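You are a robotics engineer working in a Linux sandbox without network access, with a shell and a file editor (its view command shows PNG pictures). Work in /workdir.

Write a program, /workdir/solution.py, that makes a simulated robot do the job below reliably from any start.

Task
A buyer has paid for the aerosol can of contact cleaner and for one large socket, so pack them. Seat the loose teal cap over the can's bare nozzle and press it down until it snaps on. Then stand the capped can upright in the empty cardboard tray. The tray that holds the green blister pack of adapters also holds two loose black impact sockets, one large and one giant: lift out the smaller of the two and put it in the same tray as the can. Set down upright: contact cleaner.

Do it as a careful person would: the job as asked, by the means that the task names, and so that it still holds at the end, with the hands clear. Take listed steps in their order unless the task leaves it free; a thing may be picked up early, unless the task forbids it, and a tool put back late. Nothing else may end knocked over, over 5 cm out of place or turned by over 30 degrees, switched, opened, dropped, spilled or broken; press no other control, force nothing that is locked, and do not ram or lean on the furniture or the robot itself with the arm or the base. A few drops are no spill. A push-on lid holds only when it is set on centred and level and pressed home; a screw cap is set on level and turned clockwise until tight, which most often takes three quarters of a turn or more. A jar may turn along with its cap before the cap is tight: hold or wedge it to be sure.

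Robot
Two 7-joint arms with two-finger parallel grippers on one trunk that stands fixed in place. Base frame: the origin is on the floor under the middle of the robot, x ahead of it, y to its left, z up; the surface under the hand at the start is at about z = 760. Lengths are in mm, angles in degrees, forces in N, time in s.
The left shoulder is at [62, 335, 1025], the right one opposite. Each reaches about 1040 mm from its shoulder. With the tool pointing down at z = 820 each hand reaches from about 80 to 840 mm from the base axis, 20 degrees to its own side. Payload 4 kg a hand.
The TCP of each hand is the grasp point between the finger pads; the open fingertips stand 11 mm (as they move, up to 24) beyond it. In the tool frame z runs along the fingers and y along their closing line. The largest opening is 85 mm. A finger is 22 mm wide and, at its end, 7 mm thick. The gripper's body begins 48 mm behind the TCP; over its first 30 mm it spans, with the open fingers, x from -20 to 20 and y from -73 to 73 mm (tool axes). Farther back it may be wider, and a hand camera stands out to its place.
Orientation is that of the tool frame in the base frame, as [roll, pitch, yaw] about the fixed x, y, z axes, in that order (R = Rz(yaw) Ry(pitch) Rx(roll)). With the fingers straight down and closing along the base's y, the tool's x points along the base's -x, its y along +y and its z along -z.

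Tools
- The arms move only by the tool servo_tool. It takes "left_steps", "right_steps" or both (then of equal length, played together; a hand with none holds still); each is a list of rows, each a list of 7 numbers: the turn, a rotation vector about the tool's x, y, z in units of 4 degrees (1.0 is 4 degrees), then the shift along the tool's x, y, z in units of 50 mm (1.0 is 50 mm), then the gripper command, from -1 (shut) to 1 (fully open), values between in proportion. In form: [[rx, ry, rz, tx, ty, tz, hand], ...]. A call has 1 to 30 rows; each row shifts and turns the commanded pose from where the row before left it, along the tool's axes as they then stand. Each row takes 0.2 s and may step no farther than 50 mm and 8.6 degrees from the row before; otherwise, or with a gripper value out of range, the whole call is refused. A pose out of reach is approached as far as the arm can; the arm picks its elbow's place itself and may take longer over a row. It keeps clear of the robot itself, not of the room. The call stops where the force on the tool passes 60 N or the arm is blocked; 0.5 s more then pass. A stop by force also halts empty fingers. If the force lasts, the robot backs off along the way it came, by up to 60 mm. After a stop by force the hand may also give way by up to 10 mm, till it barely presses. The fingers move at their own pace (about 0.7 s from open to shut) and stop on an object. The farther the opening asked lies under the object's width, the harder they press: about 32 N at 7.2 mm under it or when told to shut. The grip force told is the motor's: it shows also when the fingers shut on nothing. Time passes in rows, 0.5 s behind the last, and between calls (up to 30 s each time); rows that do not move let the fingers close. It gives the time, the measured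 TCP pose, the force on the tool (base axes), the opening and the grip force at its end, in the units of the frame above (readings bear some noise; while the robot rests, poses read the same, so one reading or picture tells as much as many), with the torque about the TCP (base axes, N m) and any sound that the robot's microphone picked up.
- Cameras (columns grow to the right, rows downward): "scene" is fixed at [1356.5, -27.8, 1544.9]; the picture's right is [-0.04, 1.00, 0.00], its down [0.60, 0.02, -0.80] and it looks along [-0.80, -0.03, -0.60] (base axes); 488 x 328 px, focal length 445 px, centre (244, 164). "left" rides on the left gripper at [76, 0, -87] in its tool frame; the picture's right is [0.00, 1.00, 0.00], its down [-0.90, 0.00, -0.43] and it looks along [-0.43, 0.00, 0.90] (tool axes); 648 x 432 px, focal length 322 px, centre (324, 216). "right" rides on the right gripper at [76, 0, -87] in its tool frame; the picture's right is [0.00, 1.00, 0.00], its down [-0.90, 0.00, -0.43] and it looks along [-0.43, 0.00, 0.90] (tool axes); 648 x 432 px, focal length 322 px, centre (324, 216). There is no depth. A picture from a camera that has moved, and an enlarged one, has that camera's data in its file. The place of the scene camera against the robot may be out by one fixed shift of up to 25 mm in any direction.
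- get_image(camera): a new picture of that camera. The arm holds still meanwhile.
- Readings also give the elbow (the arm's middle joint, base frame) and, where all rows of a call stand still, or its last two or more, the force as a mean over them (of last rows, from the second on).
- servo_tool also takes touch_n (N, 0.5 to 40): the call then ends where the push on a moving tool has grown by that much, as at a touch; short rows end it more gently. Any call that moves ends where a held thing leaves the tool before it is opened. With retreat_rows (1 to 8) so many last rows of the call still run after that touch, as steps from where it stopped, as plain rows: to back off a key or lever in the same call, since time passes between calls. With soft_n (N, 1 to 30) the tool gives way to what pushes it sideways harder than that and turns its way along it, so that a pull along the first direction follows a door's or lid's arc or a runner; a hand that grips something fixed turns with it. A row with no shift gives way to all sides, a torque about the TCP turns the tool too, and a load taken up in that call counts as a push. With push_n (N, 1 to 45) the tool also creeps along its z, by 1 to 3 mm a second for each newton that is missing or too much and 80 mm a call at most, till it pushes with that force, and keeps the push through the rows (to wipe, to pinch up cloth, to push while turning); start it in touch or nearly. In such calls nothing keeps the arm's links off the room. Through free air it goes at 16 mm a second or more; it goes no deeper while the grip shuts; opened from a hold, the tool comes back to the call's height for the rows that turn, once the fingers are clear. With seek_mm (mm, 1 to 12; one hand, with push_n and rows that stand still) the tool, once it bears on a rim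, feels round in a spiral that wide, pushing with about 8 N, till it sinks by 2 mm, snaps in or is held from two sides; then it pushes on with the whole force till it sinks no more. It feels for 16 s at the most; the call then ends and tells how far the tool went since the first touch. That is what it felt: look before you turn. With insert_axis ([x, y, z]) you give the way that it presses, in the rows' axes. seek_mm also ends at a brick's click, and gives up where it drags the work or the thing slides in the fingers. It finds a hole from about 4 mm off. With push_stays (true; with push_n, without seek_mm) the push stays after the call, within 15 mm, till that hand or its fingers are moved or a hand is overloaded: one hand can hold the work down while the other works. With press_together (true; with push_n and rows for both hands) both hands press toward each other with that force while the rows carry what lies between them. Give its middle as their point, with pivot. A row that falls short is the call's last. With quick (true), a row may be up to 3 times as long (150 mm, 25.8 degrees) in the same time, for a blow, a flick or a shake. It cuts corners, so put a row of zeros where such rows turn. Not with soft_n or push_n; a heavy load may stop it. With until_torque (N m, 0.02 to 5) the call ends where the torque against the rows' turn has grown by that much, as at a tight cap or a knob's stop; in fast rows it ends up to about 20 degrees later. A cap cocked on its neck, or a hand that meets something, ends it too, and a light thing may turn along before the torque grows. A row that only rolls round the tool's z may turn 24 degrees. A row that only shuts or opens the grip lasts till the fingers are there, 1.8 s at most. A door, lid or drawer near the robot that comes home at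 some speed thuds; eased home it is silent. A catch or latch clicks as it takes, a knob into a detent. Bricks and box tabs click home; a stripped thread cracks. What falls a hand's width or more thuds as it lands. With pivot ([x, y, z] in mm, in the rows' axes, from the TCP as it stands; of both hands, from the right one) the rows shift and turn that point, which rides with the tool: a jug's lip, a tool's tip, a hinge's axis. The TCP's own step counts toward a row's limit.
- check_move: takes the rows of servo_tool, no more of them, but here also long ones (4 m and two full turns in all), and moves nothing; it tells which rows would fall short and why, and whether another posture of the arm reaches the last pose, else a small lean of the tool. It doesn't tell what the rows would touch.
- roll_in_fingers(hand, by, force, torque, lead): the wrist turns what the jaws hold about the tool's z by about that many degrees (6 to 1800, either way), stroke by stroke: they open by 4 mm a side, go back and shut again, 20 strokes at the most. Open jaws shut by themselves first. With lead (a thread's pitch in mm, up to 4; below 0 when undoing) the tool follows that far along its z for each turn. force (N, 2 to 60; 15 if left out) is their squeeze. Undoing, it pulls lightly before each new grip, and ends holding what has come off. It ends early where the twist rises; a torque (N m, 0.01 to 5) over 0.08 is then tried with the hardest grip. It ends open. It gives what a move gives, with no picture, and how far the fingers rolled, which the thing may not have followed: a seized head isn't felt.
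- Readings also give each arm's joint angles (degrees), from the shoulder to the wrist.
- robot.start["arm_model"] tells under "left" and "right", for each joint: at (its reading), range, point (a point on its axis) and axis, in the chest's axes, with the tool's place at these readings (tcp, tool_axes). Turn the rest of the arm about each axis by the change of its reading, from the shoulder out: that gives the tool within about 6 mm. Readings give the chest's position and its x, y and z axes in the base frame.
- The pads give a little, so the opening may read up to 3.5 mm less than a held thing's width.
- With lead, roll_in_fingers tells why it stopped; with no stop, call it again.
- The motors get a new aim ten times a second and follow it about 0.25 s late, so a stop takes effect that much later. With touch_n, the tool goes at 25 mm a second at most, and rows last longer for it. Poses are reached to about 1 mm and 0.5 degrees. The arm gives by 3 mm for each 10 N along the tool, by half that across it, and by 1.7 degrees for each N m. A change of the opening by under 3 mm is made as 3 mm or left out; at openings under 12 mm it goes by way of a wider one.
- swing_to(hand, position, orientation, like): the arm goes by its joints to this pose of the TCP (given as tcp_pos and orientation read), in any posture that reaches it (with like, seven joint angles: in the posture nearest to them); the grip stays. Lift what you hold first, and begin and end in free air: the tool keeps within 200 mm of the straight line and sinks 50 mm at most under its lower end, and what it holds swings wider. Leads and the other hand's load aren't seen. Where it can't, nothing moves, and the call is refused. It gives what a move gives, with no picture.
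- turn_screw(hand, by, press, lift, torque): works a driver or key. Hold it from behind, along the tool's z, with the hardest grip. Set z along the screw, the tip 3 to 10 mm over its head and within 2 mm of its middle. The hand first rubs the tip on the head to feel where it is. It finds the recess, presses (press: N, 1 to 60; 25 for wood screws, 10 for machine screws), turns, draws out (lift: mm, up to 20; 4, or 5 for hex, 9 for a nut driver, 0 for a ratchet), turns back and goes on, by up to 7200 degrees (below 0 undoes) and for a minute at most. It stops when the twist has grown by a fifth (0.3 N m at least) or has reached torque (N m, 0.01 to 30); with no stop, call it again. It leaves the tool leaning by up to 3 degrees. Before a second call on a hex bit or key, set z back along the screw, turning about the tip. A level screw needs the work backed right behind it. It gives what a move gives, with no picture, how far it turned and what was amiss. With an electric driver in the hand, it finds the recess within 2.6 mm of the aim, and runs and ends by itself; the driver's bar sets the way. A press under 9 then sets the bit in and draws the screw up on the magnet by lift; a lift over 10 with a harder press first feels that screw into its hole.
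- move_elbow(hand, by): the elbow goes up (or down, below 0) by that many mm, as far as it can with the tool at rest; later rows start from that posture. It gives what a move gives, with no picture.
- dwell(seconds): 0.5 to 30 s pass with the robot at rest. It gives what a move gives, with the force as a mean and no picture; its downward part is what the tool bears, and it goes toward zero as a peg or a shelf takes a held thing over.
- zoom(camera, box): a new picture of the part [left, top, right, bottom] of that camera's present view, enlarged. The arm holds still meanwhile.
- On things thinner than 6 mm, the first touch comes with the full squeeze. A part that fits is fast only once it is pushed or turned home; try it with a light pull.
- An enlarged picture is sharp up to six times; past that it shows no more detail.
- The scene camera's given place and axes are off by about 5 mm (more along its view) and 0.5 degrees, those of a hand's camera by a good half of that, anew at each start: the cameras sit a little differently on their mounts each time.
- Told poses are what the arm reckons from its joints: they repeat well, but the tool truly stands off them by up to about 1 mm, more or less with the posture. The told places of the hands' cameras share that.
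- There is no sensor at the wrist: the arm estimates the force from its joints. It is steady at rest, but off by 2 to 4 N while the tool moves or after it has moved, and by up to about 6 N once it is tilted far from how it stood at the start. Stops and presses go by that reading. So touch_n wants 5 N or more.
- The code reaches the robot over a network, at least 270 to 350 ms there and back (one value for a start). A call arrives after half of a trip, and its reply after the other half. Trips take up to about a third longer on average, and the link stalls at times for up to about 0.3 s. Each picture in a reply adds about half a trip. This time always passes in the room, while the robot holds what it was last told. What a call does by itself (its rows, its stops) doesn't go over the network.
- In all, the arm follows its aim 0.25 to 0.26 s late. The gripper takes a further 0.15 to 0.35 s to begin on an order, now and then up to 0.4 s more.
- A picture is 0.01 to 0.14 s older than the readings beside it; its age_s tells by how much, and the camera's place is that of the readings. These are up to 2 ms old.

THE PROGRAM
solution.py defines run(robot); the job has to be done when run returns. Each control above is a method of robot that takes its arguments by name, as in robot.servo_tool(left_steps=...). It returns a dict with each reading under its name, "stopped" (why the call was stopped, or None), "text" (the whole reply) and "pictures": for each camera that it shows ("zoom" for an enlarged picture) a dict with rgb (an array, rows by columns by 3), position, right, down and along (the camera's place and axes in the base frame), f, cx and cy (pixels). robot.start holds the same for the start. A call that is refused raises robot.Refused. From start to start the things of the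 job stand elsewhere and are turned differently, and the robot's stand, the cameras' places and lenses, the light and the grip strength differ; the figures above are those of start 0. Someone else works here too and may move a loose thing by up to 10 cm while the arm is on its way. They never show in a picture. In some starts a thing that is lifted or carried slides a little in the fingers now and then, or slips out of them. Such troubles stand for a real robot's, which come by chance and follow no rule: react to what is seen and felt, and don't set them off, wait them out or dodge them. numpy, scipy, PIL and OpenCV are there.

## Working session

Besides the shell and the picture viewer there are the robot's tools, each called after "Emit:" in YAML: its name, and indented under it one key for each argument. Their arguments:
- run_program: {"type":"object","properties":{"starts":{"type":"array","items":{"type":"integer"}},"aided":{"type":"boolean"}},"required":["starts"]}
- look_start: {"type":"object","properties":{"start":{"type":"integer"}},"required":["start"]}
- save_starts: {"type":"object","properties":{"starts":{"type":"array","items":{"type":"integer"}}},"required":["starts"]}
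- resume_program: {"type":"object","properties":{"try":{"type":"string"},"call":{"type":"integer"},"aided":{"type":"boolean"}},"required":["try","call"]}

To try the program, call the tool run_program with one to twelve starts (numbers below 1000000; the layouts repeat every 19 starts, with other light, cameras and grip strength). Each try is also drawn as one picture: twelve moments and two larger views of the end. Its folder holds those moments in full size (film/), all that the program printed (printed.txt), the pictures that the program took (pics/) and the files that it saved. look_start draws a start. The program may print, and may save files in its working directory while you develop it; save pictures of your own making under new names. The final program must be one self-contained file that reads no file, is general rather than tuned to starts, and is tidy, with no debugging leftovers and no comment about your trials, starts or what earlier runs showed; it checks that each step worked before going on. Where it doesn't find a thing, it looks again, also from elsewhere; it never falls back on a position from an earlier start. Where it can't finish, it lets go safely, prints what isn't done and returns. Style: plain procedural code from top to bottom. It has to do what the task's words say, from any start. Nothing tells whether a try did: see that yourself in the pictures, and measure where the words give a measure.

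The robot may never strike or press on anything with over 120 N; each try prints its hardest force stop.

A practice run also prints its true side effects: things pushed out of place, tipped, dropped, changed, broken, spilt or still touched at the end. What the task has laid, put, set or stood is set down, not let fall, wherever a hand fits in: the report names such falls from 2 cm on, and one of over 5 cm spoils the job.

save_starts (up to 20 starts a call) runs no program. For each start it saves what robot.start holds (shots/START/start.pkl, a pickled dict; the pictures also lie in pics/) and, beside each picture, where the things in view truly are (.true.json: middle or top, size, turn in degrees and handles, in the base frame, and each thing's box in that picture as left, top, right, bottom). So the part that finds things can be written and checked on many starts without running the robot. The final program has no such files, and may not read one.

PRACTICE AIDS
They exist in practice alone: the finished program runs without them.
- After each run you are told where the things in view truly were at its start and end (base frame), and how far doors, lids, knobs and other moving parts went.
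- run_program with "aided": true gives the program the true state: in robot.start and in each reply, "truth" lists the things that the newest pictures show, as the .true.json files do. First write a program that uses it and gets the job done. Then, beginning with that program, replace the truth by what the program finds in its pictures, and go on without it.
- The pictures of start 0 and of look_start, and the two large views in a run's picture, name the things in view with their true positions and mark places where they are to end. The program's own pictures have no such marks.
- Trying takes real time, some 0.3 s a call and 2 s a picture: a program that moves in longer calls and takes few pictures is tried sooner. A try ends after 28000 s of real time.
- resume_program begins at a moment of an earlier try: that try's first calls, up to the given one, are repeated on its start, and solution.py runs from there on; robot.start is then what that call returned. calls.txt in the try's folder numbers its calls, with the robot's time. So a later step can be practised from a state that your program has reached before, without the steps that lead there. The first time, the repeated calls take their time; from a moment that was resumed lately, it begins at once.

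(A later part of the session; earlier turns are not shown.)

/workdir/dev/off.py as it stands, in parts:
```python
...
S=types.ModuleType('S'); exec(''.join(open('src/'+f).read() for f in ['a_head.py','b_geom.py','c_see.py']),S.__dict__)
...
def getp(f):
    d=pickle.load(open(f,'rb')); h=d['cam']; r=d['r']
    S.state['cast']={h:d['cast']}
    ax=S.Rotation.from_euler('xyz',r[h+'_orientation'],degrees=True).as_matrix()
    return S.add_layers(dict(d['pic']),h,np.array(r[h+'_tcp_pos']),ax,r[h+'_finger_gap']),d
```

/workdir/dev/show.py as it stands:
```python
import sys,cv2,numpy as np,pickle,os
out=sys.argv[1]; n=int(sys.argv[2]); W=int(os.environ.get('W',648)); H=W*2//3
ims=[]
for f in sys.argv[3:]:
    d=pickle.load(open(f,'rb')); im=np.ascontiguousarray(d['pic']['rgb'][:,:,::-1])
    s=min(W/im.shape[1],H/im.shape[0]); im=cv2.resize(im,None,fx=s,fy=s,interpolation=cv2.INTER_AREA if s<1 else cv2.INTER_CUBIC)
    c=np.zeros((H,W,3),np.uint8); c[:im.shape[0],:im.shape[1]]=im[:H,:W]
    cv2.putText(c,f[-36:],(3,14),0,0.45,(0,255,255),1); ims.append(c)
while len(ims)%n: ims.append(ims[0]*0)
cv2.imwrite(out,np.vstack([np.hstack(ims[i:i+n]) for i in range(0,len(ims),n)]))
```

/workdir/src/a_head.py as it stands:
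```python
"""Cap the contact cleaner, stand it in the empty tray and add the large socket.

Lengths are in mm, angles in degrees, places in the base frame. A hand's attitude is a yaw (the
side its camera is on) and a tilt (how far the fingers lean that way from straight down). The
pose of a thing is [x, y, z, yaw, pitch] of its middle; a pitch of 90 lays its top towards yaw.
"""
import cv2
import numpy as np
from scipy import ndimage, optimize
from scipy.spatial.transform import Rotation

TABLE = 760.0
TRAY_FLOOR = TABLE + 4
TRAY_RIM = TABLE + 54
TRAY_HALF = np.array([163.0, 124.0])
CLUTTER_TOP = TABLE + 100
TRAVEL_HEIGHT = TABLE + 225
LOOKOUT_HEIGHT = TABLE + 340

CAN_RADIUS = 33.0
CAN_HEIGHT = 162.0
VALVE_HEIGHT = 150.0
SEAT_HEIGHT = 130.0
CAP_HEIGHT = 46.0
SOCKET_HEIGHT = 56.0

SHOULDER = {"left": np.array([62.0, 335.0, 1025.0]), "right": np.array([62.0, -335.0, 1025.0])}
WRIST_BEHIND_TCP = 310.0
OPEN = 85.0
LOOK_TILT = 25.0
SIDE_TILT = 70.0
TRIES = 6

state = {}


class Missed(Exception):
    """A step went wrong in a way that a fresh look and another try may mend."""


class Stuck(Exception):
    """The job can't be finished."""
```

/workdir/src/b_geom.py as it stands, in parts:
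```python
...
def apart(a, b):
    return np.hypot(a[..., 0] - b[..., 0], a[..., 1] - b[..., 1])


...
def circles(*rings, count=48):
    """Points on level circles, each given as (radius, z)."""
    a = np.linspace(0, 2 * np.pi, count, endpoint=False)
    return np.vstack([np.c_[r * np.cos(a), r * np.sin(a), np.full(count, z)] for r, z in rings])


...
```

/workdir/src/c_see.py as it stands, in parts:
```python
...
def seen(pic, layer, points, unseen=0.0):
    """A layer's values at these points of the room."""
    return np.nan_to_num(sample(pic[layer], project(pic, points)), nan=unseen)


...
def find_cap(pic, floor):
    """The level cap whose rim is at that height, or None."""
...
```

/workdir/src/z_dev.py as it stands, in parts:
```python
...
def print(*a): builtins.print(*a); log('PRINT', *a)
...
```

View /tmp/a.png

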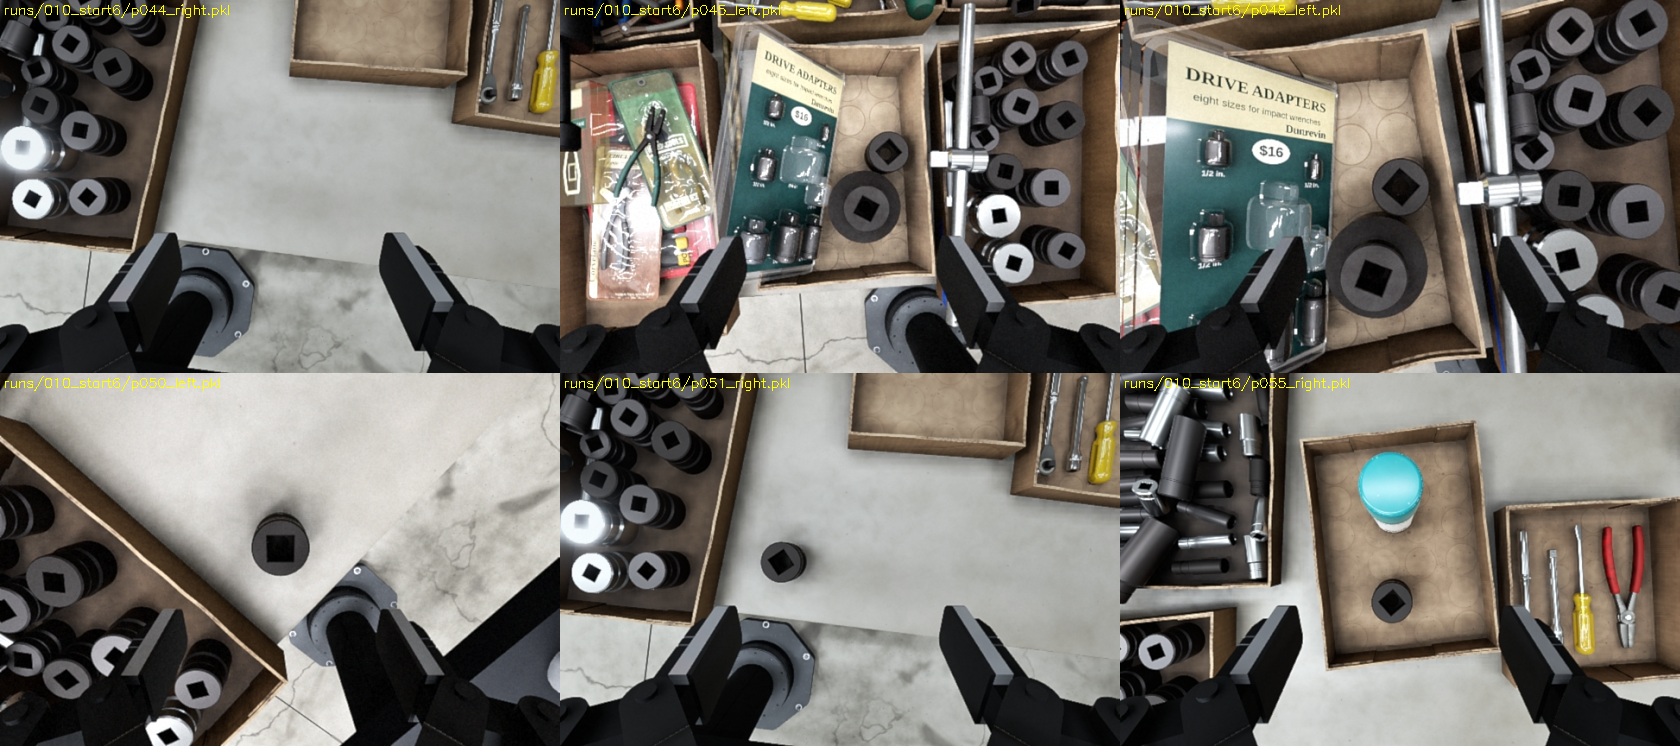

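```bash
cd /workdir && cat > dev/t5.py <<'EOF'
from off import *
import glob
def prof(f):
    pic,d=getp(f); c=d['T']['lid']['c']
    if S.apart(pic['position'],c)>25 or c[2]>800 or abs(d['T']['lid']['tilt']-90)<10: return
    p=S.find_cap(pic,760)
    if p is None: print(f,'none'); return
    print(f[5:],d['T']['lid']['tilt'],[round(float(np.median(S.seen(pic,'light',p[:3]+S.circles((r,23))))),2) for r in (3,12,20,24,27,29.5,31)])
for f in sorted(glob.glob('runs/014_start4/p0[0-3]*right.pkl'))+sorted(glob.glob('runs/010_*/p00[5-6]*right.pkl')): prof(f)
EOF
python dev/t5.py; grep -n "truth sock" runs/010_start1/log.txt | tail -3;  grep -n "truth sock" runs/010_start13/log.txt | tail -3; W=500 python dev/show.py /tmp/a.png 3 runs/014_start4/p0{09,14,15}_*.pkl runs/010_start1/p05{1,5,7}*.pkl
```

```text
014_start4/p006_right.pkl 0 [0.86, 0.84, 0.85, 0.86, 0.86, 0.71, 0.75]
014_start4/p016_right.pkl 180 [0.82, 0.8, 0.73, 0.68, 0.51, 0.44, 0.7]
014_start4/p026_right.pkl 0 [0.96, 0.95, 0.91, 0.89, 0.9, 0.74, 0.76]
014_start4/p031_right.pkl 0 [1.05, 0.98, 0.92, 0.92, 0.91, 0.76, 0.8]
014_start4/p032_right.pkl 0 [1.03, 0.95, 0.91, 0.89, 0.88, 0.74, 0.75]
014_start4/p033_right.pkl 0 [0.96, 0.94, 0.9, 0.89, 0.9, 0.74, 0.76]
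010_start1/p005_right.pkl 0 [0.96, 0.89, 0.88, 0.89, 0.87, 0.76, 0.75]
010_start1/p006_right.pkl 0 [1.01, 0.96, 0.92, 0.91, 0.9, 0.77, 0.75]
010_start10/p005_right.pkl 0 [1.01, 0.92, 0.89, 0.89, 0.88, 0.77, 0.79]
010_start10/p006_right.pkl 0 [1.04, 0.97, 0.93, 0.92, 0.91, 0.77, 0.79]
010_start13/p005_right.pkl 0 [1.0, 0.95, 0.91, 0.91, 0.93, 0.81, 0.84]
010_start13/p006_right.pkl 0 [0.96, 0.89, 0.87, 0.88, 0.88, 0.8, 0.81]
010_start18/p005_right.pkl 0 [1.04, 0.98, 0.92, 0.91, 0.92, 0.83, 0.8]
010_start18/p006_right.pkl 0 [1.0, 0.93, 0.9, 0.9, 0.91, 0.8, 0.77]
010_start4/p005_right.pkl 0 [1.08, 1.01, 0.91, 0.89, 0.89, 0.75, 0.77]
010_start4/p006_right.pkl 0 [1.04, 0.92, 0.9, 0.87, 0.86, 0.71, 0.73]
010_start6/p005_right.pkl 0 [0.96, 0.88, 0.86, 0.86, 0.87, 0.77, 0.75]
010_start6/p006_right.pkl 0 [1.0, 0.95, 0.9, 0.89, 0.89, 0.8, 0.77]
256:        truth sock [ 540. -292.  799.] tilt 103 yaw 125.0
261:        truth sock [ 493. -379.  790.] tilt 92 yaw -100.0
265:        truth sock [ 490. -386.  790.] tilt 92 yaw -105.0
3:        truth sock [587. 325. 792.] tilt 0 yaw -52.0
270:        truth sock [588. 325. 922.] tilt 0 yaw -52.0
272:        truth sock [ 484. -172.  790.] tilt 92 yaw 175.0
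```

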